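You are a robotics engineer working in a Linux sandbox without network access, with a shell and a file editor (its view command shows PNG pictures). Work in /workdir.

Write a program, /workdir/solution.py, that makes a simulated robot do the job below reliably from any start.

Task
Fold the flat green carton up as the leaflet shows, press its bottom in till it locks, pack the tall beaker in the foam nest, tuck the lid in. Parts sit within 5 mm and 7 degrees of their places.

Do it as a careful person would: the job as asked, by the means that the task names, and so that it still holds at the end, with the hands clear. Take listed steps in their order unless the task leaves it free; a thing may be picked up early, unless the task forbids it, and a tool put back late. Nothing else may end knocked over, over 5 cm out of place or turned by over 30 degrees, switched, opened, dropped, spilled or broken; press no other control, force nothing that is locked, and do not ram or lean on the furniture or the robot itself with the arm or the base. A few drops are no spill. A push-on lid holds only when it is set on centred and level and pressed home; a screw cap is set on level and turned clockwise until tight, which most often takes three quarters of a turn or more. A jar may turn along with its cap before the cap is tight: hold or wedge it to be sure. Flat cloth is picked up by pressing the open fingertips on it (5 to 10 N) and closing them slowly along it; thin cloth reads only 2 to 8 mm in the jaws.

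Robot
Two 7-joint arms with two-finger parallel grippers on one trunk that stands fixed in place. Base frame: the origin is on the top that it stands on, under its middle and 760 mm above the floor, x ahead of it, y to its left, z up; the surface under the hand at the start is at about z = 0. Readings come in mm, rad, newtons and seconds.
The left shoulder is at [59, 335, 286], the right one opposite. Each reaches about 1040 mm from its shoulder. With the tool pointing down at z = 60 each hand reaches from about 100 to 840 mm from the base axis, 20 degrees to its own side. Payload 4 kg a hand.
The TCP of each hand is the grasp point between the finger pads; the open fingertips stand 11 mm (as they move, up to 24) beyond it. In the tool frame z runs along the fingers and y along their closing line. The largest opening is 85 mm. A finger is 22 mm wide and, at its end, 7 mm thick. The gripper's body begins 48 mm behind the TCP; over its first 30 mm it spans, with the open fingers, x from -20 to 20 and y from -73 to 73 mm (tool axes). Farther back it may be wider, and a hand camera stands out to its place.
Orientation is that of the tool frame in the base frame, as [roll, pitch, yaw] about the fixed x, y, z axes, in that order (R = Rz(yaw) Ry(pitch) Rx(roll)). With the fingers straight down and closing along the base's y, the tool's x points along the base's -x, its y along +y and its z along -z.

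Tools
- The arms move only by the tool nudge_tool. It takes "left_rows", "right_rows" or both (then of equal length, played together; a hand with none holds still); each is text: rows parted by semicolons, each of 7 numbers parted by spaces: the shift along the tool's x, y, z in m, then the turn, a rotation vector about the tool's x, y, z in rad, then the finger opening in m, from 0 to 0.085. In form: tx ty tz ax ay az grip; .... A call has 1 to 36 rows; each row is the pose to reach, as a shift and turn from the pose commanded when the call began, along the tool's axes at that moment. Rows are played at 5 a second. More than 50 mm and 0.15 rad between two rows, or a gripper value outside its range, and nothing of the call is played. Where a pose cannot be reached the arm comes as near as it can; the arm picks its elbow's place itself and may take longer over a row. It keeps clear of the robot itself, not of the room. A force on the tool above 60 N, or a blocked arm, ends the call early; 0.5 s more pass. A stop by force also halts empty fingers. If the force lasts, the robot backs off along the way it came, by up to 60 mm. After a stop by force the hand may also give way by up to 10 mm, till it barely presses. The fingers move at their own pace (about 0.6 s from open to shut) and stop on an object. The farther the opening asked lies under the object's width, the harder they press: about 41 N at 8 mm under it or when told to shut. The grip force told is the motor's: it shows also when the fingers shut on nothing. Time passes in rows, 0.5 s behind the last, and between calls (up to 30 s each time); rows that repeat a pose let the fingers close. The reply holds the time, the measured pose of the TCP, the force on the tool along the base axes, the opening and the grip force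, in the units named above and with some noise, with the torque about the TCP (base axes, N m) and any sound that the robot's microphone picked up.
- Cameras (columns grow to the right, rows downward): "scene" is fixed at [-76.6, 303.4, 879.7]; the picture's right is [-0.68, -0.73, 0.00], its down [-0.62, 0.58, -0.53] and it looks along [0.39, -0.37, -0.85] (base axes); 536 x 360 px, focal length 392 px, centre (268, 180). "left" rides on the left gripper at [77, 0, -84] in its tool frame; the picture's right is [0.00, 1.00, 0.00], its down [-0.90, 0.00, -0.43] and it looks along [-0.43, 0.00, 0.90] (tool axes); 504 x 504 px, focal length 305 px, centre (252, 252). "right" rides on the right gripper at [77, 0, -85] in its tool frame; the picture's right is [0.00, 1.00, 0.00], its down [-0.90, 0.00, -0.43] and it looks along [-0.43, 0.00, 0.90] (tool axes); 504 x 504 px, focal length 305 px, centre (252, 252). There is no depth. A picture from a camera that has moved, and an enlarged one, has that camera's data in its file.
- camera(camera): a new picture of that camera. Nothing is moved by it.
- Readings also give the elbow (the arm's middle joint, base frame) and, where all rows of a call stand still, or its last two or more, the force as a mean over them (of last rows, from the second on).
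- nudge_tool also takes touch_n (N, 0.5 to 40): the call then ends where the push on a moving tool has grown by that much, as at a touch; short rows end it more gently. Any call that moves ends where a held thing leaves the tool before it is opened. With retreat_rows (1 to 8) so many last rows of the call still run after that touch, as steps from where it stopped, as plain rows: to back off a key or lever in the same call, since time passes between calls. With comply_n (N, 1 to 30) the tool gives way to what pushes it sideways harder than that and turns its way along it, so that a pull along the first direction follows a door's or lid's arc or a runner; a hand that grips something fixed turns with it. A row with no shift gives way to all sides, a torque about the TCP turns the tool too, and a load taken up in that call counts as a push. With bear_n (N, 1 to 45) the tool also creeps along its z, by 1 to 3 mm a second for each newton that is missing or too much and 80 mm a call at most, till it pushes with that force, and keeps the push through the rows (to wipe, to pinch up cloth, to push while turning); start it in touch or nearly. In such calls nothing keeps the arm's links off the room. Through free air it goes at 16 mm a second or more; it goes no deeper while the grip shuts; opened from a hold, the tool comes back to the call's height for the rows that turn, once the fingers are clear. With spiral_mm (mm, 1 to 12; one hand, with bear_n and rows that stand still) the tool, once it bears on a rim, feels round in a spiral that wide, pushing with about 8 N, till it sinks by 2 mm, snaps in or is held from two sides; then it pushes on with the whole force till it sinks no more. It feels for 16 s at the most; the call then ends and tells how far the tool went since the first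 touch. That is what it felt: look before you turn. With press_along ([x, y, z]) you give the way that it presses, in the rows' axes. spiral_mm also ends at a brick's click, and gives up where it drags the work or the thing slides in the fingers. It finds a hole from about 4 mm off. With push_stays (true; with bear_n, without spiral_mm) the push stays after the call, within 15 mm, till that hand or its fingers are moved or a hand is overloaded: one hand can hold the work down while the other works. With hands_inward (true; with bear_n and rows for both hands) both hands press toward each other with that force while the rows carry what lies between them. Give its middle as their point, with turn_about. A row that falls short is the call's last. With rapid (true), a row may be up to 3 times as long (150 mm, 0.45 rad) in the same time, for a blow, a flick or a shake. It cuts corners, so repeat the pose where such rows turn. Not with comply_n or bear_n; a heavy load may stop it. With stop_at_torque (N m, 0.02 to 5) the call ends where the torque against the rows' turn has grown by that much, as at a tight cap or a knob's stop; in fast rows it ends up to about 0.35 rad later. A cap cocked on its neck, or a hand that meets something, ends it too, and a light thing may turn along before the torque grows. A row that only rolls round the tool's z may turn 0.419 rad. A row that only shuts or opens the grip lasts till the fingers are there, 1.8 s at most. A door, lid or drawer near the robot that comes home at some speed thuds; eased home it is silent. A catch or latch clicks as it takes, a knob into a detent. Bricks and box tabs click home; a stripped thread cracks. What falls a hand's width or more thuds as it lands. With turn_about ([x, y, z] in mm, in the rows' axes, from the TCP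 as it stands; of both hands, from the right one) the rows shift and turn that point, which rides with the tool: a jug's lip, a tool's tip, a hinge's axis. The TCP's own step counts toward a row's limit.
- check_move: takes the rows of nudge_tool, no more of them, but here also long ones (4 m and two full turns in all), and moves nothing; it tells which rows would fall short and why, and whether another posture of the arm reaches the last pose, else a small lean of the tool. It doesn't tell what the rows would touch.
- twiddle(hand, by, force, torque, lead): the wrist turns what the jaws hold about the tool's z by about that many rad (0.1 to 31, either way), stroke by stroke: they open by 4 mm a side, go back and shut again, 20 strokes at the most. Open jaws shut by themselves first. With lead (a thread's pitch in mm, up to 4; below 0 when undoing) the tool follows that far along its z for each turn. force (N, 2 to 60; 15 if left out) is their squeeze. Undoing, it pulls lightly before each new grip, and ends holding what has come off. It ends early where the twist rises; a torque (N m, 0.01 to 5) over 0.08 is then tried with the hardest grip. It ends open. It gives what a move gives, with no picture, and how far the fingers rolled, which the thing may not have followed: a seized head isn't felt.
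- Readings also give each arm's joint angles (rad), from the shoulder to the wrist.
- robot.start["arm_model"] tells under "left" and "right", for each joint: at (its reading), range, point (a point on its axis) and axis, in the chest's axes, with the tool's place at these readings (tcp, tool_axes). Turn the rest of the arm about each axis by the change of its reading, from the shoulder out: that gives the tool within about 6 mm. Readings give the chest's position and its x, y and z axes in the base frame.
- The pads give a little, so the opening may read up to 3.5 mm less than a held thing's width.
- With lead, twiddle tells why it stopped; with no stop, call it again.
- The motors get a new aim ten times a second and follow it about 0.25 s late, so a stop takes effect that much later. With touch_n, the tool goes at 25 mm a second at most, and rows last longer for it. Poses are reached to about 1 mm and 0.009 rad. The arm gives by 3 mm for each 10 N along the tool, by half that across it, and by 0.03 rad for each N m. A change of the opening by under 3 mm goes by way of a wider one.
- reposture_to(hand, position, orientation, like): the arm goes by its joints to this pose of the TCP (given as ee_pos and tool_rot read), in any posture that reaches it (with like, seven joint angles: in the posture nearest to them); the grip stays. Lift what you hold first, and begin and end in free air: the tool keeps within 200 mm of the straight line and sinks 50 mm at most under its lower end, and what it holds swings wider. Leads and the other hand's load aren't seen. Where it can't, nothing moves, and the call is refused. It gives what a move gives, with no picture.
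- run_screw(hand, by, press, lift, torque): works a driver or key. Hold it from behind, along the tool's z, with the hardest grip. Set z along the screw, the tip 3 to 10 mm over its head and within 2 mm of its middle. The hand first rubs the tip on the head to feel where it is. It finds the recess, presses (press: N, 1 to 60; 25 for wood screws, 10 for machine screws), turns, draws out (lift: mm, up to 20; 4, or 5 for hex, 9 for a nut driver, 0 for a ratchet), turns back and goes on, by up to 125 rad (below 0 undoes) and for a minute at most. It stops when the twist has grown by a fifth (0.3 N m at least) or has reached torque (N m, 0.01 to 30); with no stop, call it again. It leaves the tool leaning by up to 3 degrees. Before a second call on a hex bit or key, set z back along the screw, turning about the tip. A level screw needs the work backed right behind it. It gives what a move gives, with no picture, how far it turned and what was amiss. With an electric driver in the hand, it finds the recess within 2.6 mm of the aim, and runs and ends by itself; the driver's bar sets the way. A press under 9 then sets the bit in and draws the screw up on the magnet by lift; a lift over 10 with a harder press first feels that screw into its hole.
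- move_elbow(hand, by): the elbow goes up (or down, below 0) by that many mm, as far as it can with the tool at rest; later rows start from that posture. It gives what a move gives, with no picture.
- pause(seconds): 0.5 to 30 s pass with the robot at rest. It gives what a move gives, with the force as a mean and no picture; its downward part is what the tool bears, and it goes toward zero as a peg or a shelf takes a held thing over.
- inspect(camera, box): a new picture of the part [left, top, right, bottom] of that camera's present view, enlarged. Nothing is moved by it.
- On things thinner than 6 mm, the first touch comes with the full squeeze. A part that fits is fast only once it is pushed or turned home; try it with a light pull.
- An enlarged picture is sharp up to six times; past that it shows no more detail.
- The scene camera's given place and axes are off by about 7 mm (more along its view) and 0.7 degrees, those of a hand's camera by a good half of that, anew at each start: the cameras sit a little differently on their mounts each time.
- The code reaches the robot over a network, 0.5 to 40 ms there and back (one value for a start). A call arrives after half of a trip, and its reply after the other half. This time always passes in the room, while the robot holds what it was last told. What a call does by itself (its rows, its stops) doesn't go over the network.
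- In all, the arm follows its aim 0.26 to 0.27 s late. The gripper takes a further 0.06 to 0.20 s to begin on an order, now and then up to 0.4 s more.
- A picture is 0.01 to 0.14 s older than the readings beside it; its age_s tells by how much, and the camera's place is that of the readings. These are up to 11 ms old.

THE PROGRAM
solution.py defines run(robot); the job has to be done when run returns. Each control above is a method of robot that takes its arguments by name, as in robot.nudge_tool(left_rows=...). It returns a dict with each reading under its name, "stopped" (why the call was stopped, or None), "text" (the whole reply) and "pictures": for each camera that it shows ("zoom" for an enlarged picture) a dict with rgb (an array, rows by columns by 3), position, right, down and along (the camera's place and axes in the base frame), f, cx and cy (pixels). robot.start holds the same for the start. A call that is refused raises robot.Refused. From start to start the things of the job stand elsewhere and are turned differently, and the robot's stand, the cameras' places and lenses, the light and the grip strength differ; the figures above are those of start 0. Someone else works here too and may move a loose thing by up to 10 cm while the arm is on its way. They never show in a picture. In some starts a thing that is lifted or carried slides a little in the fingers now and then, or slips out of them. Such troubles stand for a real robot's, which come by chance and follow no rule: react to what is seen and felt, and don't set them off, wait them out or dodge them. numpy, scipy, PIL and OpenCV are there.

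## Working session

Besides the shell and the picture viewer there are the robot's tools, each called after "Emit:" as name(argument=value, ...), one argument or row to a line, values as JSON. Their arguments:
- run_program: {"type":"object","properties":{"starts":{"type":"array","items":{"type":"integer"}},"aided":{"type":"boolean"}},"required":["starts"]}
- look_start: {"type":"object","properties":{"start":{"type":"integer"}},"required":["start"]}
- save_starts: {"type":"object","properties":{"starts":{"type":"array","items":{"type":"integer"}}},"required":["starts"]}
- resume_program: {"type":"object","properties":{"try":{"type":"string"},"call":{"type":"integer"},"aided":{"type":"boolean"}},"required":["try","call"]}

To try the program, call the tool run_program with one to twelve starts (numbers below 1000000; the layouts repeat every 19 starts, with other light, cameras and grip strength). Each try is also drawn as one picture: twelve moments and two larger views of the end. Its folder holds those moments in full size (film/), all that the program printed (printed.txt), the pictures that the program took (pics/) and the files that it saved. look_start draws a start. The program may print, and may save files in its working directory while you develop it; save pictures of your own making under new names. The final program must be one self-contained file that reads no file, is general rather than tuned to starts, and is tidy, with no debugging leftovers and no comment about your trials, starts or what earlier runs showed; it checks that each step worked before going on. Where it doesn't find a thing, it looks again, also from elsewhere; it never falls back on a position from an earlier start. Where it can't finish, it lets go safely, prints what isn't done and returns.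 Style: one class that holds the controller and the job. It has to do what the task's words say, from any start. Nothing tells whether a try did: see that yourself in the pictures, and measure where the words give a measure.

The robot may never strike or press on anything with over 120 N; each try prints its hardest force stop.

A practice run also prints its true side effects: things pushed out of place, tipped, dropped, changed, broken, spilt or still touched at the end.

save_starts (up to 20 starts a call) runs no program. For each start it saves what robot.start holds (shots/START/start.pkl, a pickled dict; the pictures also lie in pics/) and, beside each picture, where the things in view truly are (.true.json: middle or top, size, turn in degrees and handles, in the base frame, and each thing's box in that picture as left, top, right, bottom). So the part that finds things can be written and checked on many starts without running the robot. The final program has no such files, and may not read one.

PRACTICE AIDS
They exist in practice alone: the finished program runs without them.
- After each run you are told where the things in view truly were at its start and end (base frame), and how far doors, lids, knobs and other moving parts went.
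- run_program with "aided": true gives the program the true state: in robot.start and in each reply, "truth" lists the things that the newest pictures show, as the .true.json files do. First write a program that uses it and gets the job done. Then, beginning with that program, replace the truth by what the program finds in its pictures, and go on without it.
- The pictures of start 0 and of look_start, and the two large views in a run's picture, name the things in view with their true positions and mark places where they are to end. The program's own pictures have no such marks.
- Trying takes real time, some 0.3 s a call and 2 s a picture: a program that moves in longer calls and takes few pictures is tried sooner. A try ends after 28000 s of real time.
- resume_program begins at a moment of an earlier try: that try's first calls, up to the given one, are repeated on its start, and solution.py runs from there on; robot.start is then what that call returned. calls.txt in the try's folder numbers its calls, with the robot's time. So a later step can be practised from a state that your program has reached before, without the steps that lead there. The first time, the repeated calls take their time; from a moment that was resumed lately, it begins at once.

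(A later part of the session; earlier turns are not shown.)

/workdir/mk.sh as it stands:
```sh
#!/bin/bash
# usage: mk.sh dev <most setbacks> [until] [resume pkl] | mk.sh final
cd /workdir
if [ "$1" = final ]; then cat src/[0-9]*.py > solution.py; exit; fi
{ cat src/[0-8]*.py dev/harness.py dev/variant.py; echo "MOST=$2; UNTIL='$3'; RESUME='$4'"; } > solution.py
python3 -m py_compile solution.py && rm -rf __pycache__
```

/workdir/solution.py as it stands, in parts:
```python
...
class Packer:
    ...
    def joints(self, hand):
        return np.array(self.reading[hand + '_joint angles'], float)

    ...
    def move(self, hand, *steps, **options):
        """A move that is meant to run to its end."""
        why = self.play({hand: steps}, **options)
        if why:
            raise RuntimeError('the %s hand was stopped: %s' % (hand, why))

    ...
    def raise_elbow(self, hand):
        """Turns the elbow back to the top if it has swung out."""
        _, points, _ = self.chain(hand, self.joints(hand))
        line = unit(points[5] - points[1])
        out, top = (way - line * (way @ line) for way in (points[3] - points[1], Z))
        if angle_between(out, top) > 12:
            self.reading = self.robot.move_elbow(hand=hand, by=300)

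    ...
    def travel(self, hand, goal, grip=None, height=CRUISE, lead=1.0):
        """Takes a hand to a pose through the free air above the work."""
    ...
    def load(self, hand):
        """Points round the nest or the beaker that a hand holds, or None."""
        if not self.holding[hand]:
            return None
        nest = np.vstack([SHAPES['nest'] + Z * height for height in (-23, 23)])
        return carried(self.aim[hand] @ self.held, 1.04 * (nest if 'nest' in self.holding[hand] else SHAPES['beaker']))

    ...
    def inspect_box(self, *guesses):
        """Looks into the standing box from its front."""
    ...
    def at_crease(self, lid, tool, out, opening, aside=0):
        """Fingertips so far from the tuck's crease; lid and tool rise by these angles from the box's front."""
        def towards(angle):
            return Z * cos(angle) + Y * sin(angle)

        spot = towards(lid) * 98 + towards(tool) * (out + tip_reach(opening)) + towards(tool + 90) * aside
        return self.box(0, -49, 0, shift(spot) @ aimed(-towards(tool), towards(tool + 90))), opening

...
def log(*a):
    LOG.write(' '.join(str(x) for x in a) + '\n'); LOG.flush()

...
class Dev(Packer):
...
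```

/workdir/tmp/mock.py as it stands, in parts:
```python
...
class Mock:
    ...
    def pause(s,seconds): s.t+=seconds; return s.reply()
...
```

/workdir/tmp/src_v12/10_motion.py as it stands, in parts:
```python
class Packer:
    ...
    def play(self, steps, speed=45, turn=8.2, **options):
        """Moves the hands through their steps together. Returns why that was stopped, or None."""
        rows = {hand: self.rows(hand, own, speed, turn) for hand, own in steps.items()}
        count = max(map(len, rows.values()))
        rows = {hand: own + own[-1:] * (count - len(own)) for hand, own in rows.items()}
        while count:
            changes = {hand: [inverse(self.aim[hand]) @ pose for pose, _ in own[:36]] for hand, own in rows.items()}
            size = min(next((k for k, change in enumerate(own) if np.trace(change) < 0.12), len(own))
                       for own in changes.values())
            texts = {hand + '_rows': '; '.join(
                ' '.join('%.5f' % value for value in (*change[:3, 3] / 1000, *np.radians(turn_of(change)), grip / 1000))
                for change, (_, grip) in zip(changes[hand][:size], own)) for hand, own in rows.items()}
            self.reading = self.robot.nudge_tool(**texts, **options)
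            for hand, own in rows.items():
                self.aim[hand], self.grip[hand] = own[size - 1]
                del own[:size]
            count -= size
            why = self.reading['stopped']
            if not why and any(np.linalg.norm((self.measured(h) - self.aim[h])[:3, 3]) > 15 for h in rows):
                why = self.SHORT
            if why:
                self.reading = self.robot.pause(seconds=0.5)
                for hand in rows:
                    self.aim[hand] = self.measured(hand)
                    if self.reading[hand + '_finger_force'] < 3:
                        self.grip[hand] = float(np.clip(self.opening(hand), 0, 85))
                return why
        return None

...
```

```bash
cd /workdir; for d in runs/078_*; do echo $d $(grep -c SETBACK $d/log.txt) maxelbow $(grep ELBOW $d/log.txt | sed 's/.*\[ *[-0-9]* *//' | awk '{print $1}' | sort -n | tail -1) $(tail -1 $d/log.txt); grep -E " P |SETB" $d/log.txt | sed 's/ F \[.*\]//' | cut -c1-120| tr '\n' '|' ; echo; grep -E "(nest|beaker) (c|b)|'beaker'" $d/log.txt | tail -1 | sed 's/.*op//'; done
```

```text
runs/078_start7030 0 maxelbow 477 FINISHED 414.0
  P before 80.7/102.6 z 3.3 12.2 elbow 400.6 q7 0.80|  P True 84.7/101.0 z -1.6 7.3 elbow 402.9 q7 0.81|  P before 84.7/93.6 z -3.4 5.5 elbow 386.8 q7 0.39|  P True 90.1/89.4 z -10.8 -1.9 elbow 388.2 q7 0.39|
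 85.2 84.7 ('nest', [384.0, 204.0, 27.0], 2) ('beaker', [385.0, 201.0, 61.0], 2)
runs/078_start7032 0 maxelbow 499 FINISHED 425.5
  P before 81.0/101.8 z 3.3 12.2 elbow 386.4 q7 0.68|  P True 85.1/101.2 z -2.0 6.8 elbow 388.6 q7 0.68|  P before 84.8/93.5 z -3.4 5.5 elbow 373.1 q7 0.28|  P True 90.1/89.4 z -11.3 -2.5 elbow 377.3 q7 0.29|
 85.1 84.9 ('nest', [384.0, 167.0, 27.0], 2) ('beaker', [382.0, 165.0, 61.0], 2)
runs/078_start7039 0 maxelbow 496 FINISHED 427.7
  P before 81.6/103.4 z 3.3 12.1 elbow 421.7 q7 0.53|  P True 85.3/99.4 z -1.7 7.1 elbow 421.8 q7 0.53|  P before 85.3/93.3 z -3.4 5.5 elbow 408.1 q7 0.17|  P True 90.1/89.4 z -10.8 -2.0 elbow 407.0 q7 0.17|
 85.2 84.7 ('nest', [384.0, 172.0, 27.0], 2) ('beaker', [383.0, 171.0, 61.0], 2)
runs/078_start7042 0 maxelbow 515 FINISHED 425.1
  P before 81.9/103.3 z 3.3 12.1 elbow 382.5 q7 0.77|  P True 85.0/101.3 z -1.9 6.9 elbow 377.1 q7 0.77|  P before 84.9/93.5 z -3.4 5.5 elbow 365.3 q7 0.35|  P True 90.1/89.4 z -11.2 -2.4 elbow 367.9 q7 0.37|
 85.2 84.6 ('nest', [382.0, 173.0, 27.0], 2) ('beaker', [384.0, 173.0, 61.0], 2)
runs/078_start7044 0 maxelbow 471 FINISHED 424.3
  P before 80.5/103.7 z 3.3 12.2 elbow 368.4 q7 1.24|  P True 84.6/102.5 z -1.6 7.3 elbow 368.0 q7 1.26|  P before 84.4/93.7 z -3.4 5.5 elbow 360.5 q7 0.78|  P True 90.1/89.4 z -11.4 -2.5 elbow 361.0 q7 0.81|
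 85.5 85.1 ('nest', [339.0, 271.0, 27.0], 2) ('beaker', [341.0, 269.0, 61.0], 2)
runs/078_start7047 0 maxelbow 540 FINISHED 449.0
  P before 80.6/103.7 z 3.3 12.1 elbow 399.6 q7 1.10|  P True 85.0/101.1 z -1.9 7.0 elbow 403.7 q7 1.11|  P before 85.0/93.4 z -3.4 5.5 elbow 393.9 q7 0.66|  P True 90.1/89.4 z -11.4 -2.5 elbow 397.5 q7 0.68|
 85.4 84.7 ('nest', [338.0, 271.0, 27.0], 2) ('beaker', [339.0, 271.0, 61.0], 2)
```

```bash
cd /workdir; for s in 7042 7032 7039 7047; do echo == $s; grep -E "ELBOW|^[a-z_]+ call" runs/078_start$s/log.txt | awk '/^[a-z]/{n=$1" "$3} /ELBOW/{if(n){printf "\n%s: ", n; n=""}; $1=""; printf "%s;", $0}' | sed 's/nudge_tool//g; s/  */ /g' | cut -c1-260; echo; done
```

```text
== 7042

bend_tuck 185: 191 [394 515 455];

== 7032

fold_bottom 54: 70 [271 457 625]; 72 [286 483 604]; 78 [242 454 643]; 82 [290 463 611]; 86 [308 464 601]; 88 [291 478 604]; 95 [331 457 581]; 102 [290 472 608];
bend_tuck 185: 190 [245 476 637]; 192 [400 499 462];

== 7039

bend_tuck 187: 193 [402 496 465]; 194 move_elbow [400 493 468];

== 7047

fold_bottom 69: 86 [295 452 614];
bend_tuck 200: 206 [368 540 480];
```

```bash
cd /workdir; ls runs/078_start7039/*bend*.pkl runs/078_start7042/*bend*.pkl; python - <<'E'
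import pickle,numpy as np
s=pickle.load(open('/workdir/shots/9/start.pkl','rb')); print(np.round(s['arm_model']['left']['range'],2).tolist())
E
cat > dev/exp.py <<'E'

def bend_tuck(self):
    lid = 90 - self.carton.angles['lid']
    tool = lid - self.carton.angles['tuck']
    def show(tag): log('P', tag, np.int32(self.reading['left_elbow']), self.joints('left').round(2).tolist())
    self.travel('left', *self.at_crease(lid, tool, 45, 36), height=260); show('at')
    self.move('left', self.at_crease(lid, tool, 11, 36), speed=10)
    self.move('left', 0, 0, 0)
    for parts in np.linspace(0, 1, 12).reshape(6, 2):
        swing = [self.at_crease(lid + (150 - lid) * part, tool * (1 - part), 11, 0) for part in parts]
        self.move('left', *swing, speed=15); show('sw')
        self.raise_elbow('left'); show('  up')
    self.reading = self.robot.pause(seconds=5)
    self.move('left', self.at_crease(140, 15, 11, 0), self.at_crease(128, 32, 11, 0), speed=10); show('back')
    self.move('left', self.at_crease(128, 32, 11, 30), self.at_crease(128, 32, 70, 30), speed=15)
    self.inspect_box(dict(lid=-35, tuck=84), dict(lid=-30, tuck=0), {})
    raise KeyboardInterrupt
Dev.bend_tuck = bend_tuck
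E
./mk.sh dev 4 '' 078_start7039/ckpt_187_bend_tuck.pkl; cat dev/exp.py >> solution.py
```

```text
runs/078_start7039/ckpt_187_bend_tuck.pkl
runs/078_start7042/ckpt_185_bend_tuck.pkl
[[-3.05, 3.05], [-2.2, 2.2], [-3.05, 3.05], [0.03, 2.53], [-3.05, 3.05], [-2.04, 2.04], [-3.05, 3.05]]
```

Emit:
resume_program(
  try="078_start7039",
  call=187,
  aided=true,
)

```text
start 7039: the program ran to its end; ended at 362 s after 17 calls; force stops 0; side effects: none; picture: runs/079_start7039/film.png
truly, at the start (base frame, mm): green beaker carton middle [264.0, 116.0, 0.0], turned -21.0 degrees; foam nest middle [228.0, -182.0, 32.0], turned 119.0 degrees; tall beaker middle [340.0, -157.0, 54.0], turned 87.0 degrees; tuck flap middle [607.0, 113.0, 235.0], turned to 63.0 degrees (shut 90.0, open 0.0); front wall middle [611.0, 113.0, 178.0], turned to 89.9 degrees (shut 0.0, open 90.0); tuck flap middle [622.0, -121.0, 270.0], turned to 78.0 degrees (shut 90.0, open 0.0); front wall middle [618.0, -121.0, 178.0], turned to 90.0 degrees (shut 0.0, open 90.0); first dust flap middle [665.0, -156.0, 242.0], turned to 80.0 degrees (shut 90.0, open 0.0); side wall middle [667.0, -176.0, 179.0], turned to 90.0 degrees (shut 0.0, open 90.0); tuck flap middle [620.0, -4.0, 267.0], turned to 87.0 degrees (shut 90.0, open 0.0); tuck flap middle [612.0, -115.0, 111.0], turned to 58.0 degrees (shut 90.0, open 0.0); tuck flap middle [613.0, 118.0, 111.0], turned to 58.0 degrees (shut 90.0, open 0.0); front wall middle [616.0, -4.0, 178.0], turned to 89.9 degrees (shut 0.0, open 90.0); other side wall middle [661.0, 168.0, 180.0], turned to 89.9 degrees (shut 0.0, open 90.0); lid middle [672.0, -122.0, 259.0], turned to 67.0 degrees (shut 90.0, open -15.0); boxed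 beaker leaflet middle [649.0, -365.0, 124.0], turned -92.0 degrees
truly, at the end (base frame, mm): green beaker carton middle [382.0, 128.0, 60.0], turned 176.0 degrees; foam nest middle [386.0, 175.0, 27.0], turned -4.0 degrees; tall beaker middle [385.0, 173.0, 61.0], turned 39.0 degrees; green beaker carton tuck flap middle [379.0, 77.0, 205.0], turned to 86.5 degrees (shut 90.0, open 0.0); green beaker carton second dust flap middle [445.0, 176.0, 138.0], turned to -13.7 degrees (shut 90.0, open 0.0); green beaker carton first dust flap middle [326.0, 185.0, 138.0], turned to -14.6 degrees (shut 90.0, open 0.0); green beaker carton lid middle [380.0, 98.0, 159.0], turned to -36.8 degrees (shut 90.0, open 0.0); tuck flap middle [607.0, 113.0, 235.0], turned to 63.0 degrees (shut 90.0, open 0.0); green beaker carton front wall middle [388.0, 227.0, 58.0], turned to 89.0 degrees (shut 90.0, open 4.0); green beaker carton other side wall middle [440.0, 174.0, 59.0], turned to 89.0 degrees (shut 90.0, open 4.0); green beaker carton side wall middle [331.0, 181.0, 59.0], turned to 89.0 degrees (shut 90.0, open 4.0); front wall middle [611.0, 113.0, 178.0], turned to 89.9 degrees (shut 0.0, open 90.0); tuck flap middle [620.0, 235.0, 133.0], turned to 86.0 degrees (shut 90.0, open 0.0); lid middle [660.0, 113.0, 242.0], turned to 87.2 degrees (shut 90.0, open -15.0); other side wall middle [661.0, 168.0, 180.0], turned to 89.9 degrees (shut 0.0, open 90.0); tuck flap middle [620.0, -4.0, 267.0], turned to 87.0 degrees (shut 90.0, open 0.0)
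truly, parts that move: tuck flap turns from 90 (shut) to 0 (open) degrees: 63 at the start, 63 to 63 on the way, 63 at the end; front wall turns from 0 (shut) to 90 (open) degrees: 89.9 at the start, 89.9 to 89.9 on the way, 89.9 at the end; tuck flap turns from 90 (shut) to 0 (open) degrees: 78 at the start, 78 to 78 on the way, 78 at the end; front wall turns from 0 (shut) to 90 (open) degrees: 90 at the start, 90 to 90 on the way, 90 at the end; first dust flap turns from 90 (shut) to 0 (open) degrees: 80 at the start, 80 to 80 on the way, 80 at the end; side wall turns from 0 (shut) to 90 (open) degrees: 90 at the start, -0 to 90 on the way, 90 at the end; tuck flap turns from 90 (shut) to 0 (open) degrees: 87 at the start, 87 to 87 on the way, 87 at the end; tuck flap turns from 90 (shut) to 0 (open) degrees: 58 at the start, 58 to 58 on the way, 58 at the end
```

```bash
cd /workdir; grep -E "^P|SETB|Error|call|see" $(ls -d runs/*_start7039 | tail -1)/log.txt | cut -c1-220
```

```text
bend_tuck call 187 t 333.0
P at [117 271 698] [0.85, 0.19, 0.38, 1.72, -0.1, 1.23, -0.39]
P sw [123 278 699] [0.75, 0.19, 0.37, 1.85, -0.25, 1.07, -0.22]
P   up [123 278 699] [0.75, 0.19, 0.37, 1.85, -0.25, 1.07, -0.22]
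P sw [132 301 700] [0.45, 0.18, 0.25, 1.98, -0.6, 1.0, 0.18]
P   up [132 301 700] [0.45, 0.18, 0.25, 1.98, -0.6, 1.0, 0.18]
P sw [172 328 692] [0.05, 0.27, 0.01, 2.1, -0.92, 1.01, 0.62]
P   up [172 328 692] [0.05, 0.27, 0.01, 2.1, -0.92, 1.01, 0.62]
P sw [248 393 656] [-0.29, 0.5, -0.26, 2.18, -1.12, 1.03, 1.0]
P   up [248 393 656] [-0.29, 0.5, -0.26, 2.18, -1.12, 1.03, 1.0]
P sw [332 449 581] [-0.39, 0.79, -0.3, 2.22, -1.25, 1.13, 1.35]
P   up [339 426 587] [-0.31, 0.78, -0.2, 2.22, -1.28, 1.2, 1.38]
P sw [410 466 472] [-0.36, 1.11, -0.24, 2.14, -1.28, 1.34, 1.61]
P   up [411 435 482] [-0.27, 1.09, -0.13, 2.15, -1.32, 1.44, 1.64]
P back [250 354 659] [-0.09, 0.48, 0.01, 2.2, -1.18, 1.15, 1.07]
    see c204 cart standing 0.94/201 0.84/172 0.78/148 moved [-1.  0. -0.] err [-0.7  0.3  0.5] [ 0.  0. -0.] lid=-39 tuck=89
```

```bash
cd /workdir && grep -n "linspace(0, 1, 12)" src/*.py && cat mk.sh && wc -l src/*.py
```

```text
src/30_job.py:505:        for parts in np.linspace(0, 1, 12).reshape(3, 4):
#!/bin/bash
# usage: mk.sh dev <most setbacks> [until] [resume pkl] | mk.sh final
cd /workdir
if [ "$1" = final ]; then cat src/[0-9]*.py > solution.py; exit; fi
{ cat src/[0-8]*.py dev/harness.py dev/variant.py; echo "MOST=$2; UNTIL='$3'; RESUME='$4'"; } > solution.py
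python3 -m py_compile solution.py && rm -rf __pycache__
  172 src/00_head.py
  292 src/10_motion.py
  159 src/20_sight.py
  164 src/25_fit.py
  147 src/27_see.py
  564 src/30_job.py
   86 src/40_run.py
    4 src/99_run.py
 1588 total
```

```bash
cd /workdir && sed -i 's/np.linspace(0, 1, 12).reshape(3, 4)/np.linspace(0, 1, 12).reshape(6, 2)/' src/30_job.py && ./mk.sh final && cp -r src tmp/src_v13 && awk 'length>120' solution.py | wc -l && python3 -m py_compile solution.py && rm -rf __pycache__ && sed -n 1,470p solution.py
```

```text
0
"""Folds the green carton, locks its bottom, packs nest and beaker and tucks the lid in.

Lengths are in mm and angles in degrees. A pose is a 4 x 4 matrix in the robot's base frame.
The carton's frame lies in the middle of its printed front wall: x runs across that wall,
y towards the lid and z out of the carton.
"""
import collections
import itertools
from types import SimpleNamespace

import cv2
import numpy as np
from scipy.optimize import least_squares
from scipy.spatial import ConvexHull
from scipy.spatial.transform import Rotation

X, Y, Z = np.eye(3)
HANDS = ('left', 'right')


def sin(angle):
    return np.sin(np.radians(angle))


def cos(angle):
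    return np.cos(np.radians(angle))


def unit(vectors):
    vectors = np.asarray(vectors, float)
    return vectors / (np.linalg.norm(vectors, axis=-1, keepdims=True) + 1e-12)


def heading(vector):
    return np.degrees(np.arctan2(vector[1], vector[0]))


def angle_between(a, b):
    return np.degrees(np.arccos(np.clip(unit(a) @ unit(b), -1, 1)))


def shift(*offset):
    pose = np.eye(4)
    pose[:3, 3] = np.hstack(offset)
    return pose


def spin(vector):
    """The turn by a rotation vector given in degrees."""
    pose = np.eye(4)
    pose[:3, :3] = cv2.Rodrigues(np.radians(np.asarray(vector, float)))[0]
    return pose


def turn_of(pose):
    """The rotation vector of a pose, in degrees."""
    return np.degrees(Rotation.from_matrix(pose[:3, :3]).as_rotvec())


def aimed(z, y):
    """The turn whose z axis is z and whose y axis is nearest to y."""
    z = unit(z)
    y = unit(y - z * np.dot(y, z))
    pose = np.eye(4)
    pose[:3, :3] = np.column_stack([np.cross(y, z), y, z])
    return pose


def downward(yaw):
    """Fingers straight down, the hand's camera on the side that this heading points to."""
    return spin(Z * yaw) @ aimed(-Z, -Y)


def placed(position, pose):
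    pose = pose.copy()
    pose[:3, 3] = position
    return pose


def inverse(pose):
    return np.linalg.inv(pose)


def carried(pose, points):
    return np.asarray(points, float) @ pose[:3, :3].T + pose[:3, 3]


def model(pose, angles=None):
    """A thing's pose and, for the carton, the angles of its folds."""
    return SimpleNamespace(pose=pose, angles=dict(angles or {}))


def tip_reach(opening):
    """How far the fingertips stand beyond the TCP at an opening."""
    return 11 + 57 * (np.cos(np.arcsin(opening / 114 - 0.1045)) - 0.766)


def project(view, points):
    """Pixels (as array indices) of points given in the base frame."""
    local = (points - view.pose[:3, 3]) @ view.pose[:3, :3]
    return local[..., :2] / np.maximum(local[..., 2:], 1) * view.focal + view.centre


def rays(view, pixels):
    flat = (np.asarray(pixels, float) - view.centre) / view.focal
    return np.concatenate([flat, np.ones(flat.shape[:-1] + (1,))], -1) @ view.pose[:3, :3].T


def sample(image, pixels):
    """Bilinear look-up, zero outside of the image."""
    pixels = np.float32(np.atleast_2d(pixels))
    grid = pixels if pixels.ndim == 3 else pixels[None]
    values = cv2.remap(image, grid, None, cv2.INTER_LINEAR)
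    return values if pixels.ndim == 3 else values[0]


def inside(polygon, points):
    """Which points lie in a polygon."""
    x, y = points[..., :1], points[..., 1:2]
    (x0, y0), (x1, y1) = polygon.T, np.roll(polygon, 1, 0).T
    return (((y0 > y) != (y1 > y)) & (x < x0 + (y - y0) * (x1 - x0) / (y1 - y0 + 1e-9))).sum(-1) % 2 == 1


def edge_normals(pixels, along, outward):
    """Unit normals of edges through pixels and along, pointing to the side of outward."""
    normals = unit(along - pixels)[:, ::-1] * [1, -1]
    return normals * np.sign(((outward - pixels) * normals).sum(1, keepdims=True))


def find_edges(image, pixels, normals, reach):
    """Offset along each normal at which the image drops most steeply, and the size of that drop."""
    steps = np.arange(-reach - 2, reach + 2.1, 0.5)
    line = pixels[:, None] + normals[:, None] * steps[:, None]
    along = (normals[:, ::-1] * [1.5, -1.5])[:, None]
    profile = sum(sample(image, line + side * along) for side in (-1, 0, 1)) / 3
    drop = profile[:, :-6] - profile[:, 6:]
    middle = steps[3:-3]
    best = 1 + (drop * (1 - 0.4 * (middle / (reach + 1)) ** 2))[:, 1:-1].argmax(1)
    slope = profile[:, :-1] - profile[:, 1:]
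    near = best[:, None] + np.arange(6)
    weight = np.maximum(np.take_along_axis(slope, near, 1), 0) ** 2 + 1e-12
    offset = (weight * (steps[near] + 0.25)).sum(1) / weight.sum(1)
    return offset, drop[np.arange(len(best)), best]


def outline(*corners):
    """A flat polygon's points, at most 5 mm apart."""
    corners = np.array([(x, y, 0) for x, y in corners], float)
    return np.vstack([np.linspace(a, b, int(np.linalg.norm(b - a) / 5) + 1, endpoint=False)
                      for a, b in zip(corners, np.roll(corners, -1, 0))])


def mirrored(*corners):
    """The outline of which these corners are the right half."""
    return outline(*corners, *((-x, y) for x, y in corners[::-1]))


NEST = (51.2, 46.5, 23)
RING = np.array([(cos(angle), sin(angle), 0) for angle in range(0, 360, 8)])
SHAPES = {
    'front': mirrored((54, -60), (54, 60)),
    'side': mirrored((49, -60), (49, 60)),
    'notched': mirrored((53.6, 0), (53.1, -66.6), (27.2, -66.6), (27.2, -42.9)),
    'hook1': outline((-45.8, 0), (47.4, 0), (46.9, -47.3), (9, -47.3), (9, -29.5)),
    'tongue': mirrored((52.7, 0), (26.4, -49), (24.9, -64)),
    'dust1': outline((-45.5, 0), (46.3, 0), (27.2, 40.6), (-40.7, 40.6)),
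    'lid': mirrored((54, 0), (54, 98.5)),
    'tuck': mirrored((53, 0), (53, 10), (45.5, 18)),
    'nest': mirrored((NEST[0], -NEST[1]), NEST[:2]),
    'hole': RING * 31,
    'beaker': np.vstack([RING * radius + height * Z for radius, height in ((29, 46), (27.5, -36), (23, -46))])}
SHAPES.update(hook2=SHAPES['hook1'] * [-1, 1, 1], dust2=SHAPES['dust1'] * [-1, 1, 1])


class Packer:
    """Controller and job. A step that has not worked raises RuntimeError; the job then looks anew and carries on."""

    MOUNT = shift(76.8, 0, -84.6) @ aimed([-0.4298, 0, 0.9029], np.array([-0.9029, 0, -0.4298]))
    CRUISE = 300
    SHORT = 'a row fell short'
    WIDTHS = {'carton': (15, 21, 29), 'nest': (8, 11, 20), 'tipped nest': (38, 42, 52),
              'beaker': (48, 53, 60), 'tipped beaker': (48, 52, 60)}
    PARK = {'left': shift(480, 420, 400) @ downward(20), 'right': shift(380, -400, 400) @ downward(-20)}
    AIR = shift(418, -45, 415) @ spin(Z * 175)
    HULL = np.array([[0, 0, -20, 14], [0, 0, -65, 36], [0, 0, -120, 42], [0, 0, -190, 50], [0, 0, -260, 55],
                     [0, 0, -320, 60], [80, 0, -95, 26]], float)
    TABLE = np.stack(np.meshgrid(np.arange(40, 640, 5.), np.arange(-400, 640, 5.), 0, indexing='ij'), -1)[:, :, 0]
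    FOOTPRINT = np.array([(-152, 178), (-42, 178), (-42, 103), (55, 103), (55, -126), (-126, -126),
                          (-152, -110)], float)

    def __init__(self, robot):
        self.robot = robot
        self.reading = robot.start
        self.arms = robot.start['arm_model']
        self.chest = np.array(robot.start['chest position'], float)
        self.aim = {hand: self.measured(hand) for hand in HANDS}
        self.grip = {hand: 85.0 for hand in HANDS}
        self.correction = {hand: np.eye(4) for hand in HANDS}
        self.misfit = {hand: np.inf for hand in HANDS}
        self.table_colour = {}
        self.carton = self.nest = self.beaker = self.free = None
        self.holding = {hand: None for hand in HANDS}
        self.held = np.eye(4)
        self.packed, self.released = [], None
        self.guesses = [{}]
        self.surveyed = self.closed = False
        self.tries = collections.Counter()

    # ------------------------------------------------------------------ readings and rows

    def measured(self, hand):
        pose = shift(self.reading[hand + '_ee_pos'])
        pose[:3, :3] = Rotation.from_euler('xyz', self.reading[hand + '_tool_rot']).as_matrix()
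        return pose

    def joints(self, hand):
        return np.array(self.reading[hand + '_joint angles'], float)

    def opening(self, hand):
        return self.reading[hand + '_opening']

    def force(self, hand):
        return np.array(self.reading.get(hand + '_mean force', self.reading[hand + '_wrist_force']), float)

    def settle(self, seconds=0.5):
        """Lets the arms come to rest and takes where they are as what they were told."""
        self.reading = self.robot.pause(seconds=seconds)
        for hand in HANDS:
            if np.linalg.norm(self.force(hand)) < 3:
                self.aim[hand] = self.measured(hand)

    @staticmethod
    def between(start, goal, speed, turn):
        """Evenly spaced poses from start (left out) to goal, at most speed mm and turn degrees apart."""
        way, vector = goal[:3, 3] - start[:3, 3], turn_of(inverse(start) @ goal)
        count = max(1, int(np.ceil(max(np.linalg.norm(way) / speed, np.linalg.norm(vector) / turn) - 1e-6)))
        return [shift(way * part) @ start @ spin(vector * part) for part in np.arange(1, count + 1) / count]

    def rows(self, hand, steps, speed, turn):
        """A step is a pose, an opening or a pair of both."""
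        pose, grip, rows = self.aim[hand], self.grip[hand], []
        for step in steps:
            goal, grip = step if isinstance(step, tuple) else (pose, step) if np.isscalar(step) else (step, grip)
            rows += [(stop, grip) for stop in self.between(pose, goal, speed, turn)]
            pose = goal
        return rows

    def play(self, steps, speed=45, turn=8.2, **options):
        """Moves the hands through their steps together. Returns why that was stopped, or None."""
        rows = {hand: self.rows(hand, own, speed, turn) for hand, own in steps.items()}
        count = max(map(len, rows.values()))
        rows = {hand: own + own[-1:] * (count - len(own)) for hand, own in rows.items()}
        while count:
            changes = {hand: [inverse(self.aim[hand]) @ pose for pose, _ in own[:36]] for hand, own in rows.items()}
            size = min(next((k for k, change in enumerate(own) if np.trace(change) < 0.12), len(own))
                       for own in changes.values())
            texts = {hand + '_rows': '; '.join(
                ' '.join('%.5f' % value for value in (*change[:3, 3] / 1000, *np.radians(turn_of(change)), grip / 1000))
                for change, (_, grip) in zip(changes[hand][:size], own)) for hand, own in rows.items()}
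            self.reading = self.robot.nudge_tool(**texts, **options)
            for hand, own in rows.items():
                self.aim[hand], self.grip[hand] = own[size - 1]
                del own[:size]
            count -= size
            why = self.reading['stopped']
            if not why and any(np.linalg.norm((self.measured(h) - self.aim[h])[:3, 3]) > 15 for h in rows):
                why = self.SHORT
            if why:
                self.reading = self.robot.pause(seconds=0.5)
                for hand in rows:
                    self.aim[hand] = self.measured(hand)
                    if self.reading[hand + '_finger_force'] < 3:
                        self.grip[hand] = float(np.clip(self.opening(hand), 0, 85))
                return why
        return None

    def move(self, hand, *steps, **options):
        """A move that is meant to run to its end."""
        why = self.play({hand: steps}, **options)
        if why:
            raise RuntimeError('the %s hand was stopped: %s' % (hand, why))

    def feel(self, hand, *steps, limit, speed=5, **options):
        """A slow move that ends at a touch of limit newtons. Tells whether there was one."""
        why = self.play({hand: steps}, speed=speed, touch_n=limit, **options)
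        if why and 'force' not in why:
            raise RuntimeError('the %s hand was stopped: %s' % (hand, why))
        return bool(why)

    def arrive(self, hand, pose, **options):
        """Goes to a pose and takes out what is left of the error there."""
        self.move(hand, pose, pose, **options)
        self.settle()
        self.move(hand, pose)

    # ------------------------------------------------------------------ planning

    def chain(self, hand, joints):
        """The tool's pose and the joints' points and axes."""
        arm, pose, points, axes = self.arms[hand], shift(self.chest), [], []
        for axis, point, zero, angle in zip(arm['axis'], arm['point'], arm['at'], joints):
            points.append(pose[:3, :3] @ point + pose[:3, 3])
            axes.append(pose[:3, :3] @ axis)
            link = spin(np.multiply(axis, np.degrees(angle - zero)))
            link[:3, 3] = point - link[:3, :3] @ point
            pose = pose @ link
        tool = shift(arm['tcp'])
        tool[:3, :3] = np.transpose(arm['tool_axes'])
        return pose @ tool, np.array(points), np.array(axes)

    def joint_step(self, hand, joints, goal, rise=0.0):
        """The least change of the joints towards a pose, raising the elbow too, and the error before it."""
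        tool, points, axes = self.chain(hand, joints)
        error = np.r_[(goal - tool)[:3, 3] / 300, np.radians(turn_of(goal @ inverse(tool)))]
        jacobian = np.vstack([np.cross(axes, tool[:3, 3] - points).T / 300, axes.T])
        solver = jacobian.T @ np.linalg.inv(jacobian @ jacobian.T + 1e-3 * np.eye(6))
        lift = np.r_[np.cross(axes[:3], points[3] - points[:3])[:, 2] / 300 * rise, np.zeros(4)]
        step = solver @ error + lift - solver @ jacobian @ lift
        return step * min(1, 0.4 / (abs(step).max() + 1e-9)), np.linalg.norm(error) * 300

    def margin(self, hand, joints):
        """How far the joints are from their limits, and the elbow from straight, in radians."""
        low, high = np.transpose(self.arms[hand]['range'])
        return min((np.minimum(joints - low, high - joints) * [1, 1, 1, 2.5, 1, 2, 0.5]).min(), joints[3] - 0.3)

    def posture(self, hand, pose):
        """Joints that reach a pose with the elbow up, and their margin (below 0 if none do)."""
        wrist = carried(pose, -309 * Z) - self.shoulder(hand)
        joints = np.array([np.radians(heading(wrist)) * (-1 if hand == 'left' else 1), 0.5, 0, 1.6, 0, 1.2, 0])
        for count in range(36):
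            step, error = self.joint_step(hand, joints, pose, rise=0.6 * (count < 30))
            joints = (joints + step + np.pi) % (2 * np.pi) - np.pi
        return joints, self.margin(hand, joints) - error / 20

    def shoulder(self, hand):
        return self.chest + self.arms[hand]['point'][1]

    def follow(self, hand, joints, poses):
        """The joints after these poses, as the controller would move them, and the least margin on the way."""
        worst = np.inf
        for pose in poses:
            for _ in range(3):
                step, error = self.joint_step(hand, joints, pose)
                joints = joints + step
            worst = min(worst, self.margin(hand, joints) - error / 50)
        return joints, worst

    def raise_elbow(self, hand):
        """Turns the elbow back to the top if it has swung out."""
        _, points, _ = self.chain(hand, self.joints(hand))
        line = unit(points[5] - points[1])
        out, top = (way - line * (way @ line) for way in (points[3] - points[1], Z))
        if angle_between(out, top) > 12:
            self.reading = self.robot.move_elbow(hand=hand, by=300)

    def lifted(self, hand, pose, height, reach=670):
        """A pose raised to a height, or as near to that as the arm's length allows."""
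        wrist = carried(pose, -309 * Z) - self.shoulder(hand)
        spare = np.sqrt(max(0, reach ** 2 - wrist[:2] @ wrist[:2])) - wrist[2]
        return shift(Z * max(0, min(height - pose[2, 3], spare))) @ pose

    def route(self, hand, goal, height, lead):
        """Poses up to a height, across and down to the goal, rolling the way that the wrist can go.

        All but the roll is done within the first part of the way across that lead tells."""
        start = self.aim[hand]
        first, last = self.lifted(hand, start, height), self.lifted(hand, goal, height)
        way, change = (last - first)[:3, 3], inverse(first) @ last
        swing = unit(np.cross(Z, change[:3, 2])) * angle_between(Z, change[:3, 2])
        roll = turn_of(spin(-swing) @ change)[2]
        rise = self.between(start, first, 44, 8) if first[2, 3] > start[2, 3] else []
        descent = self.between(last, goal, 35, 8) if last[2, 3] > goal[2, 3] else []
        best = (-0.03, None)
        for twist in sorted((roll - 360, roll, roll + 360), key=abs):
            count = int(max(np.linalg.norm(way) / 44 / lead, np.hypot(twist, np.linalg.norm(swing) / lead) / 7.5)) + 1
            poses = rise + [shift(way * min(1, part / lead)) @ first @ spin(swing * min(1, part / lead))
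                            @ spin(Z * twist * part) for part in np.arange(1, count + 1) / count] + descent
            best = max(best, (self.follow(hand, self.joints(hand), poses)[1], poses), key=lambda route: route[0])
            if best[0] > 0.06:
                break
        return best[1], first, last

    def travel(self, hand, goal, grip=None, height=CRUISE, lead=1.0):
        """Takes a hand to a pose through the free air above the work."""
        poses, first, last = self.route(hand, goal, height, lead)
        if poses is None:
            self.move(hand, first)
            self.raise_elbow(hand)
            poses, first, last = self.route(hand, goal, height, lead)
        if poses is None:
            self.reposture(hand, last)
            poses = [last, goal]
        self.move(hand, *poses[:-1], (poses[-1], self.grip[hand] if grip is None else grip), turn=8.5)
        self.raise_elbow(hand)

    def reposture(self, hand, pose):
        """Goes to a pose by the joints, with the elbow up if there is a way to that."""
        goal = dict(hand=hand, position=pose[:3, 3].tolist(),
                    orientation=Rotation.from_matrix(pose[:3, :3]).as_euler('xyz').tolist())
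        joints = np.clip(self.posture(hand, pose)[0], -3.04, 3.04)
        try:
            self.reading = self.robot.reposture_to(**goal, like=joints.tolist())
        except self.robot.Refused:
            self.reading = self.robot.reposture_to(**goal)
        self.settle()
        self.raise_elbow(hand)

    def clearance(self, pose, opening, ignore=()):
        """The least gap between a hand at this pose and the table, the room, the robot and the things of the job."""
        knuckles = [[0, side * (opening / 3 + 24), -50, 20] for side in (-1, 1)]
        hull = np.vstack([self.HULL, knuckles])
        points, radii = carried(pose, hull[:, :3]), hull[:, 3]
        x, y, z = points.T
        clutter = 45 * (hull[:, 2] < -80) * (self.room(self.free, points) < radii / 2)
        gaps = [z - clutter, 570 - y, np.maximum(0.9 * (470 + 0.45 * z - x), z - 285), np.hypot(x, y) - 50, x - 10]
        gaps += [np.hypot(*(points - self.shoulder(hand))[:, :2].T) - 85 for hand in HANDS]
        for name, centre, radius, top in self.obstacles():
            if name not in ignore:
                aside = np.hypot(x - centre[0], y - centre[1]) - radius
                gaps.append(np.where((aside > 0) & (z > top), np.hypot(aside, z - top), np.maximum(aside, z - top)))
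        return (np.array(gaps) - radii).min()

    def obstacles(self):
        """Upright cylinders round the things of the job: name, middle, radius and top."""
        found = []
        if self.nest is not None:
            found.append(('nest', self.nest[:3, 3], 62, self.nest[2, 3] + 26))
        if self.beaker is not None:
            found.append(('beaker', self.beaker[:3, 3], 30, self.beaker[2, 3] + 46))
        if self.carton is not None and self.standing():
            found += [('box', self.box(across, front, 0)[:3, 3], 34, 165)
                      for across in (-34, 34) for front in (-22, 22)]
            found += [('lid', self.box(across, -54, 0)[:3, 3], 20, 240) for across in (-40, 0, 40)]
        return found

    def choose(self, hand, options, opening, ignore=(), wanted=0.22, height=0):
        """Of (cost, pose, data) the cheapest that the arm reaches, with gaps and joint margins counted in.

        With a height to travel at, a pose costs more if the arm would have to change its posture for it."""
        rated = sorted(((cost + 2 * max(0, 25 - self.clearance(pose, opening, ignore)), pose, data)
                        for cost, pose, data in options
                        if self.in_reach(hand, pose) and self.in_reach(hand, self.lifted(hand, pose, height))),
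                       key=lambda option: option[0])
        best = (np.inf, None, None)
        for cost, pose, data in rated:
            if cost >= best[0]:
                break
            margin = self.posture(hand, pose)[1]
            cost += 500 * max(0, wanted - margin)
            if margin > 0.02 and cost < best[0]:
                cost += 20 * (height > 0 and self.route(hand, pose, height, 1)[0] is None)
                best = min(best, (cost, pose, data), key=lambda option: option[0])
        if best[1] is None:
            raise RuntimeError('the %s arm finds no way to reach there' % hand)
        return best[1:]

    def in_reach(self, hand, pose):
        return 280 < np.linalg.norm(carried(pose, -309 * Z) - self.shoulder(hand)) < 718

    def viewpoint(self, target, along, right, distance, above=14):
        """The tool's pose that shows the target so many degrees above the picture's middle."""
        along = unit(along)
        camera = shift(target - along * distance) @ aimed(along, np.cross(along, right)) @ spin(-above * X)
        return camera @ inverse(self.MOUNT)

    # ------------------------------------------------------------------ pictures

    def look(self, hand):
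        """A new picture of a hand's camera."""
        picture = self.robot.camera(camera=hand)['pictures'][hand]
```

Emit:
run_program(
  starts=[8018,8019,8020,8021,8022,8023,8024,8025,8026,8027,8028,8029],
)

```text
start 8018: the program ran to its end; ended at 409 s after 224 calls; force stops 0; side effects: none; picture: runs/080_start8018/film.png
truly, at the start (base frame, mm): green beaker carton middle [248.0, 69.0, 0.0], turned 44.0 degrees; foam nest middle [198.0, -94.0, 32.0], turned -68.0 degrees; tall beaker middle [344.0, -71.0, 54.0], turned -138.0 degrees; tuck flap middle [557.0, 163.0, 235.0], turned to 63.0 degrees (shut 90.0, open 0.0); front wall middle [561.0, 163.0, 178.0], turned to 89.9 degrees (shut 0.0, open 90.0); lid middle [610.0, 163.0, 242.0], turned to 87.2 degrees (shut 90.0, open -15.0); other side wall middle [611.0, 217.0, 180.0], turned to 89.9 degrees (shut 0.0, open 90.0); second dust flap middle [613.0, 81.0, 242.0], turned to 80.0 degrees (shut 90.0, open 0.0); side wall middle [610.0, 108.0, 179.0], turned to 89.9 degrees (shut 0.0, open 90.0); tuck flap middle [570.0, 46.0, 267.0], turned to 87.0 degrees (shut 90.0, open 0.0); other side wall middle [616.0, 101.0, 179.0], turned to 89.9 degrees (shut 0.0, open 90.0); tuck flap middle [563.0, 167.0, 111.0], turned to 58.0 degrees (shut 90.0, open 0.0); notched bottom flap middle [591.0, 163.0, 122.0], turned to 89.9 degrees (shut 90.0, open 0.0); front wall middle [566.0, 46.0, 178.0], turned to 89.9 degrees (shut 0.0, open 90.0); lid middle [619.0, 46.0, 258.0], turned to 68.5 degrees (shut 90.0, open -15.0); lid middle [617.0, 167.0, 120.0], turned to 90.1 degrees (shut 90.0, open -15.0)
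truly, at the end (base frame, mm): tuck flap middle [557.0, 163.0, 235.0], turned to 63.0 degrees (shut 90.0, open 0.0); green beaker carton lid middle [388.0, 207.0, 120.0], turned to 90.1 degrees (shut 90.0, open 0.0); green beaker carton first dust flap middle [353.0, 214.0, 119.0], turned to 90.0 degrees (shut 90.0, open 0.0); green beaker carton tuck flap middle [393.0, 256.0, 110.0], turned to 89.4 degrees (shut 90.0, open 0.0); front wall middle [561.0, 163.0, 178.0], turned to 89.9 degrees (shut 0.0, open 90.0); lid middle [610.0, 163.0, 242.0], turned to 87.2 degrees (shut 90.0, open -15.0); tuck flap middle [570.0, 285.0, 133.0], turned to 86.0 degrees (shut 90.0, open 0.0); other side wall middle [611.0, 217.0, 180.0], turned to 89.9 degrees (shut 0.0, open 90.0); green beaker carton front wall middle [391.0, 257.0, 58.0], turned to 89.3 degrees (shut 90.0, open 4.0); green beaker carton side wall middle [333.0, 213.0, 59.0], turned to 89.3 degrees (shut 90.0, open 4.0); green beaker carton other side wall middle [441.0, 202.0, 59.0], turned to 89.3 degrees (shut 90.0, open 4.0); tuck flap middle [570.0, 46.0, 267.0], turned to 87.0 degrees (shut 90.0, open 0.0); tuck flap middle [563.0, 167.0, 111.0], turned to 58.0 degrees (shut 90.0, open 0.0); second dust flap middle [613.0, 81.0, 242.0], turned to 80.0 degrees (shut 90.0, open 0.0); notched bottom flap middle [591.0, 163.0, 122.0], turned to 89.9 degrees (shut 90.0, open 0.0); lid middle [620.0, 283.0, 131.0], turned to 76.5 degrees (shut 90.0, open -15.0)
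truly, parts that move: tuck flap turns from 90 (shut) to 0 (open) degrees: 63 at the start, 63 to 63 on the way, 63 at the end; front wall turns from 0 (shut) to 90 (open) degrees: 89.9 at the start, 89.9 to 89.9 on the way, 89.9 at the end; lid turns from 90 (shut) to -15 (open) degrees: 87.2 at the start, 87.2 to 87.2 on the way, 87.2 at the end; other side wall turns from 0 (shut) to 90 (open) degrees: 89.9 at the start, 89.9 to 89.9 on the way, 89.9 at the end; second dust flap turns from 90 (shut) to 0 (open) degrees: 80 at the start, 80 to 84.5 on the way, 80 at the end; side wall turns from 0 (shut) to 90 (open) degrees: 89.9 at the start, 89.9 to 90 on the way, 89.9 at the end; tuck flap turns from 90 (shut) to 0 (open) degrees: 87 at the start, 87 to 87 on the way, 87 at the end; other side wall turns from 0 (shut) to 90 (open) degrees: 89.9 at the start, 89.9 to 89.9 on the way, 89.9 at the end

start 8019: the program ran to its end; ended at 419 s after 233 calls; force stops 0; side effects: none; picture: runs/080_start8019/film.png
truly, at the start (base frame, mm): green beaker carton middle [335.0, 315.0, 0.0], turned -149.0 degrees; foam nest middle [159.0, 25.0, 32.0], turned -32.0 degrees; tall beaker middle [333.0, -46.0, 54.0], turned 85.0 degrees; tuck flap middle [572.0, 29.0, 270.0], turned to 78.0 degrees (shut 90.0, open 0.0); front wall middle [568.0, 29.0, 178.0], turned to 90.0 degrees (shut 0.0, open 90.0); tuck flap middle [570.0, 146.0, 267.0], turned to 87.0 degrees (shut 90.0, open 0.0); tuck flap middle [568.0, 501.0, 141.0], turned to 87.0 degrees (shut 90.0, open 0.0); first dust flap middle [615.0, -6.0, 242.0], turned to 80.0 degrees (shut 90.0, open 0.0); lid middle [622.0, 28.0, 259.0], turned to 67.0 degrees (shut 90.0, open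 -15.0); second dust flap middle [616.0, 63.0, 242.0], turned to 80.0 degrees (shut 90.0, open 0.0); first dust flap middle [613.0, 111.0, 242.0], turned to 80.0 degrees (shut 90.0, open 0.0); second dust flap middle [614.0, 534.0, 121.0], turned to 82.0 degrees (shut 90.0, open 0.0); front wall middle [566.0, 146.0, 178.0], turned to 89.9 degrees (shut 0.0, open 90.0); lid middle [618.0, 499.0, 135.0], turned to 72.0 degrees (shut 90.0, open -15.0); side wall middle [617.0, -26.0, 179.0], turned to 90.0 degrees (shut 0.0, open 90.0); lid middle [619.0, 146.0, 258.0], turned to 68.5 degrees (shut 90.0, open -15.0)
truly, at the end (base frame, mm): green beaker carton middle [382.0, 150.0, 60.0], turned 177.0 degrees; tuck flap middle [557.0, 263.0, 235.0], turned to 63.0 degrees (shut 90.0, open 0.0); green beaker carton lid middle [385.0, 200.0, 120.0], turned to 90.1 degrees (shut 90.0, open 0.0); green beaker carton first dust flap middle [350.0, 205.0, 119.0], turned to 90.0 degrees (shut 90.0, open 0.0); tuck flap middle [570.0, 146.0, 267.0], turned to 87.0 degrees (shut 90.0, open 0.0); green beaker carton tuck flap middle [388.0, 249.0, 110.0], turned to 89.4 degrees (shut 90.0, open 0.0); front wall middle [561.0, 263.0, 178.0], turned to 89.9 degrees (shut 0.0, open 90.0); lid middle [610.0, 263.0, 242.0], turned to 87.2 degrees (shut 90.0, open -15.0); front wall middle [566.0, 146.0, 178.0], turned to 89.9 degrees (shut 0.0, open 90.0); lid middle [619.0, 146.0, 258.0], turned to 68.5 degrees (shut 90.0, open -15.0); green beaker carton front wall middle [387.0, 250.0, 58.0], turned to 89.3 degrees (shut 90.0, open 4.0); side wall middle [610.0, 208.0, 179.0], turned to 89.9 degrees (shut 0.0, open 90.0); first dust flap middle [613.0, 111.0, 242.0], turned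 to 80.0 degrees (shut 90.0, open 0.0); other side wall middle [616.0, 201.0, 179.0], turned to 89.9 degrees (shut 0.0, open 90.0); tuck flap middle [563.0, 267.0, 111.0], turned to 58.0 degrees (shut 90.0, open 0.0); tuck flap middle [572.0, 29.0, 270.0], turned to 78.0 degrees (shut 90.0, open 0.0)
truly, parts that move: tuck flap turns from 90 (shut) to 0 (open) degrees: 78 at the start, 78 to 78 on the way, 78 at the end; front wall turns from 0 (shut) to 90 (open) degrees: 90 at the start, 90 to 90 on the way, 90 at the end; tuck flap turns from 90 (shut) to 0 (open) degrees: 87 at the start, 87 to 87 on the way, 87 at the end; tuck flap turns from 90 (shut) to 0 (open) degrees: 87 at the start, 87 to 87 on the way, 87 at the end; first dust flap turns from 90 (shut) to 0 (open) degrees: 80 at the start, 80 to 80 on the way, 80 at the end; lid turns from 90 (shut) to -15 (open) degrees: 67 at the start, 67 to 67 on the way, 67 at the end; second dust flap turns from 90 (shut) to 0 (open) degrees: 80 at the start, 80 to 80 on the way, 80 at the end; first dust flap turns from 90 (shut) to 0 (open) degrees: 80 at the start, 80 to 80 on the way, 80 at the end

start 8020: the program ran to its end; ended at 401 s after 226 calls; force stops 0; side effects: none; picture: runs/080_start8020/film.png
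truly, at the start (base frame, mm): foam nest middle [257.0, -135.0, 32.0], turned 76.0 degrees; tall beaker middle [418.0, -169.0, 54.0], turned -132.0 degrees; tuck flap middle [607.0, 113.0, 235.0], turned to 63.0 degrees (shut 90.0, open 0.0); front wall middle [618.0, -121.0, 178.0], turned to 90.0 degrees (shut 0.0, open 90.0); first dust flap middle [664.0, -156.0, 242.0], turned to 80.0 degrees (shut 90.0, open 0.0); side wall middle [667.0, -176.0, 179.0], turned to 90.0 degrees (shut 0.0, open 90.0); front wall middle [611.0, 113.0, 178.0], turned to 89.9 degrees (shut 0.0, open 90.0); lid middle [672.0, -122.0, 259.0], turned to 67.0 degrees (shut 90.0, open -15.0); tuck flap middle [612.0, -115.0, 111.0], turned to 58.0 degrees (shut 90.0, open 0.0); second dust flap middle [666.0, -87.0, 242.0], turned to 80.0 degrees (shut 90.0, open 0.0); lid middle [660.0, 113.0, 242.0], turned to 87.2 degrees (shut 90.0, open -15.0); notched bottom flap middle [648.0, -121.0, 123.0], turned to 89.8 degrees (shut 90.0, open 0.0); tuck flap middle [613.0, 117.0, 111.0], turned to 58.0 degrees (shut 90.0, open 0.0); boxed beaker leaflet middle [585.0, -353.0, 124.0], turned -90.0 degrees; other side wall middle [661.0, 167.0, 180.0], turned to 89.9 degrees (shut 0.0, open 90.0); front wall middle [616.0, -4.0, 178.0], turned to 89.9 degrees (shut 0.0, open 90.0)
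truly, at the end (base frame, mm): green beaker carton middle [379.0, 119.0, 60.0], turned 176.0 degrees; green beaker carton lid middle [383.0, 169.0, 120.0], turned to 90.1 degrees (shut 90.0, open 0.0); green beaker carton first dust flap middle [348.0, 175.0, 119.0], turned to 90.0 degrees (shut 90.0, open 0.0); green beaker carton tuck flap middle [386.0, 217.0, 110.0], turned to 89.4 degrees (shut 90.0, open 0.0); tuck flap middle [607.0, 113.0, 235.0], turned to 63.0 degrees (shut 90.0, open 0.0); green beaker carton front wall middle [385.0, 218.0, 58.0], turned to 89.3 degrees (shut 90.0, open 4.0); green beaker carton other side wall middle [437.0, 165.0, 59.0], turned to 89.3 degrees (shut 90.0, open 4.0); front wall middle [611.0, 113.0, 178.0], turned to 89.9 degrees (shut 0.0, open 90.0); lid middle [660.0, 113.0, 242.0], turned to 87.2 degrees (shut 90.0, open -15.0); tuck flap middle [620.0, 235.0, 133.0], turned to 86.0 degrees (shut 90.0, open 0.0); tuck flap middle [620.0, -4.0, 267.0], turned to 87.0 degrees (shut 90.0, open 0.0); green beaker carton notched bottom flap middle [383.0, 189.0, 3.0], turned to 89.8 degrees (shut 90.0, open 0.0); second hooked bottom flap middle [323.0, 353.0, 38.0], turned to 3.6 degrees (shut 90.0, open 0.0); tuck flap middle [613.0, 117.0, 111.0], turned to 58.0 degrees (shut 90.0, open 0.0); tuck flap middle [618.0, 351.0, 141.0], turned to 87.0 degrees (shut 90.0, open 0.0); gift carton blank middle [400.0, 375.0, 38.0], turned -90.0 degrees
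truly, parts that move: tuck flap turns from 90 (shut) to 0 (open) degrees: 63 at the start, 63 to 63 on the way, 63 at the end; front wall turns from 0 (shut) to 90 (open) degrees: 90 at the start, 90 to 90 on the way, 90 at the end; first dust flap turns from 90 (shut) to 0 (open) degrees: 80 at the start, 80 to 88.5 on the way, 80 at the end; side wall turns from 0 (shut) to 90 (open) degrees: 90 at the start, 90 to 90 on the way, 90 at the end; front wall turns from 0 (shut) to 90 (open) degrees: 89.9 at the start, 89.9 to 89.9 on the way, 89.9 at the end; lid turns from 90 (shut) to -15 (open) degrees: 67 at the start, 67 to 67 on the way, 67 at the end; tuck flap turns from 90 (shut) to 0 (open) degrees: 58 at the start, 58 to 58 on the way, 58 at the end; second dust flap turns from 90 (shut) to 0 (open) degrees: 80 at the start, 80 to 80 on the way, 80 at the end

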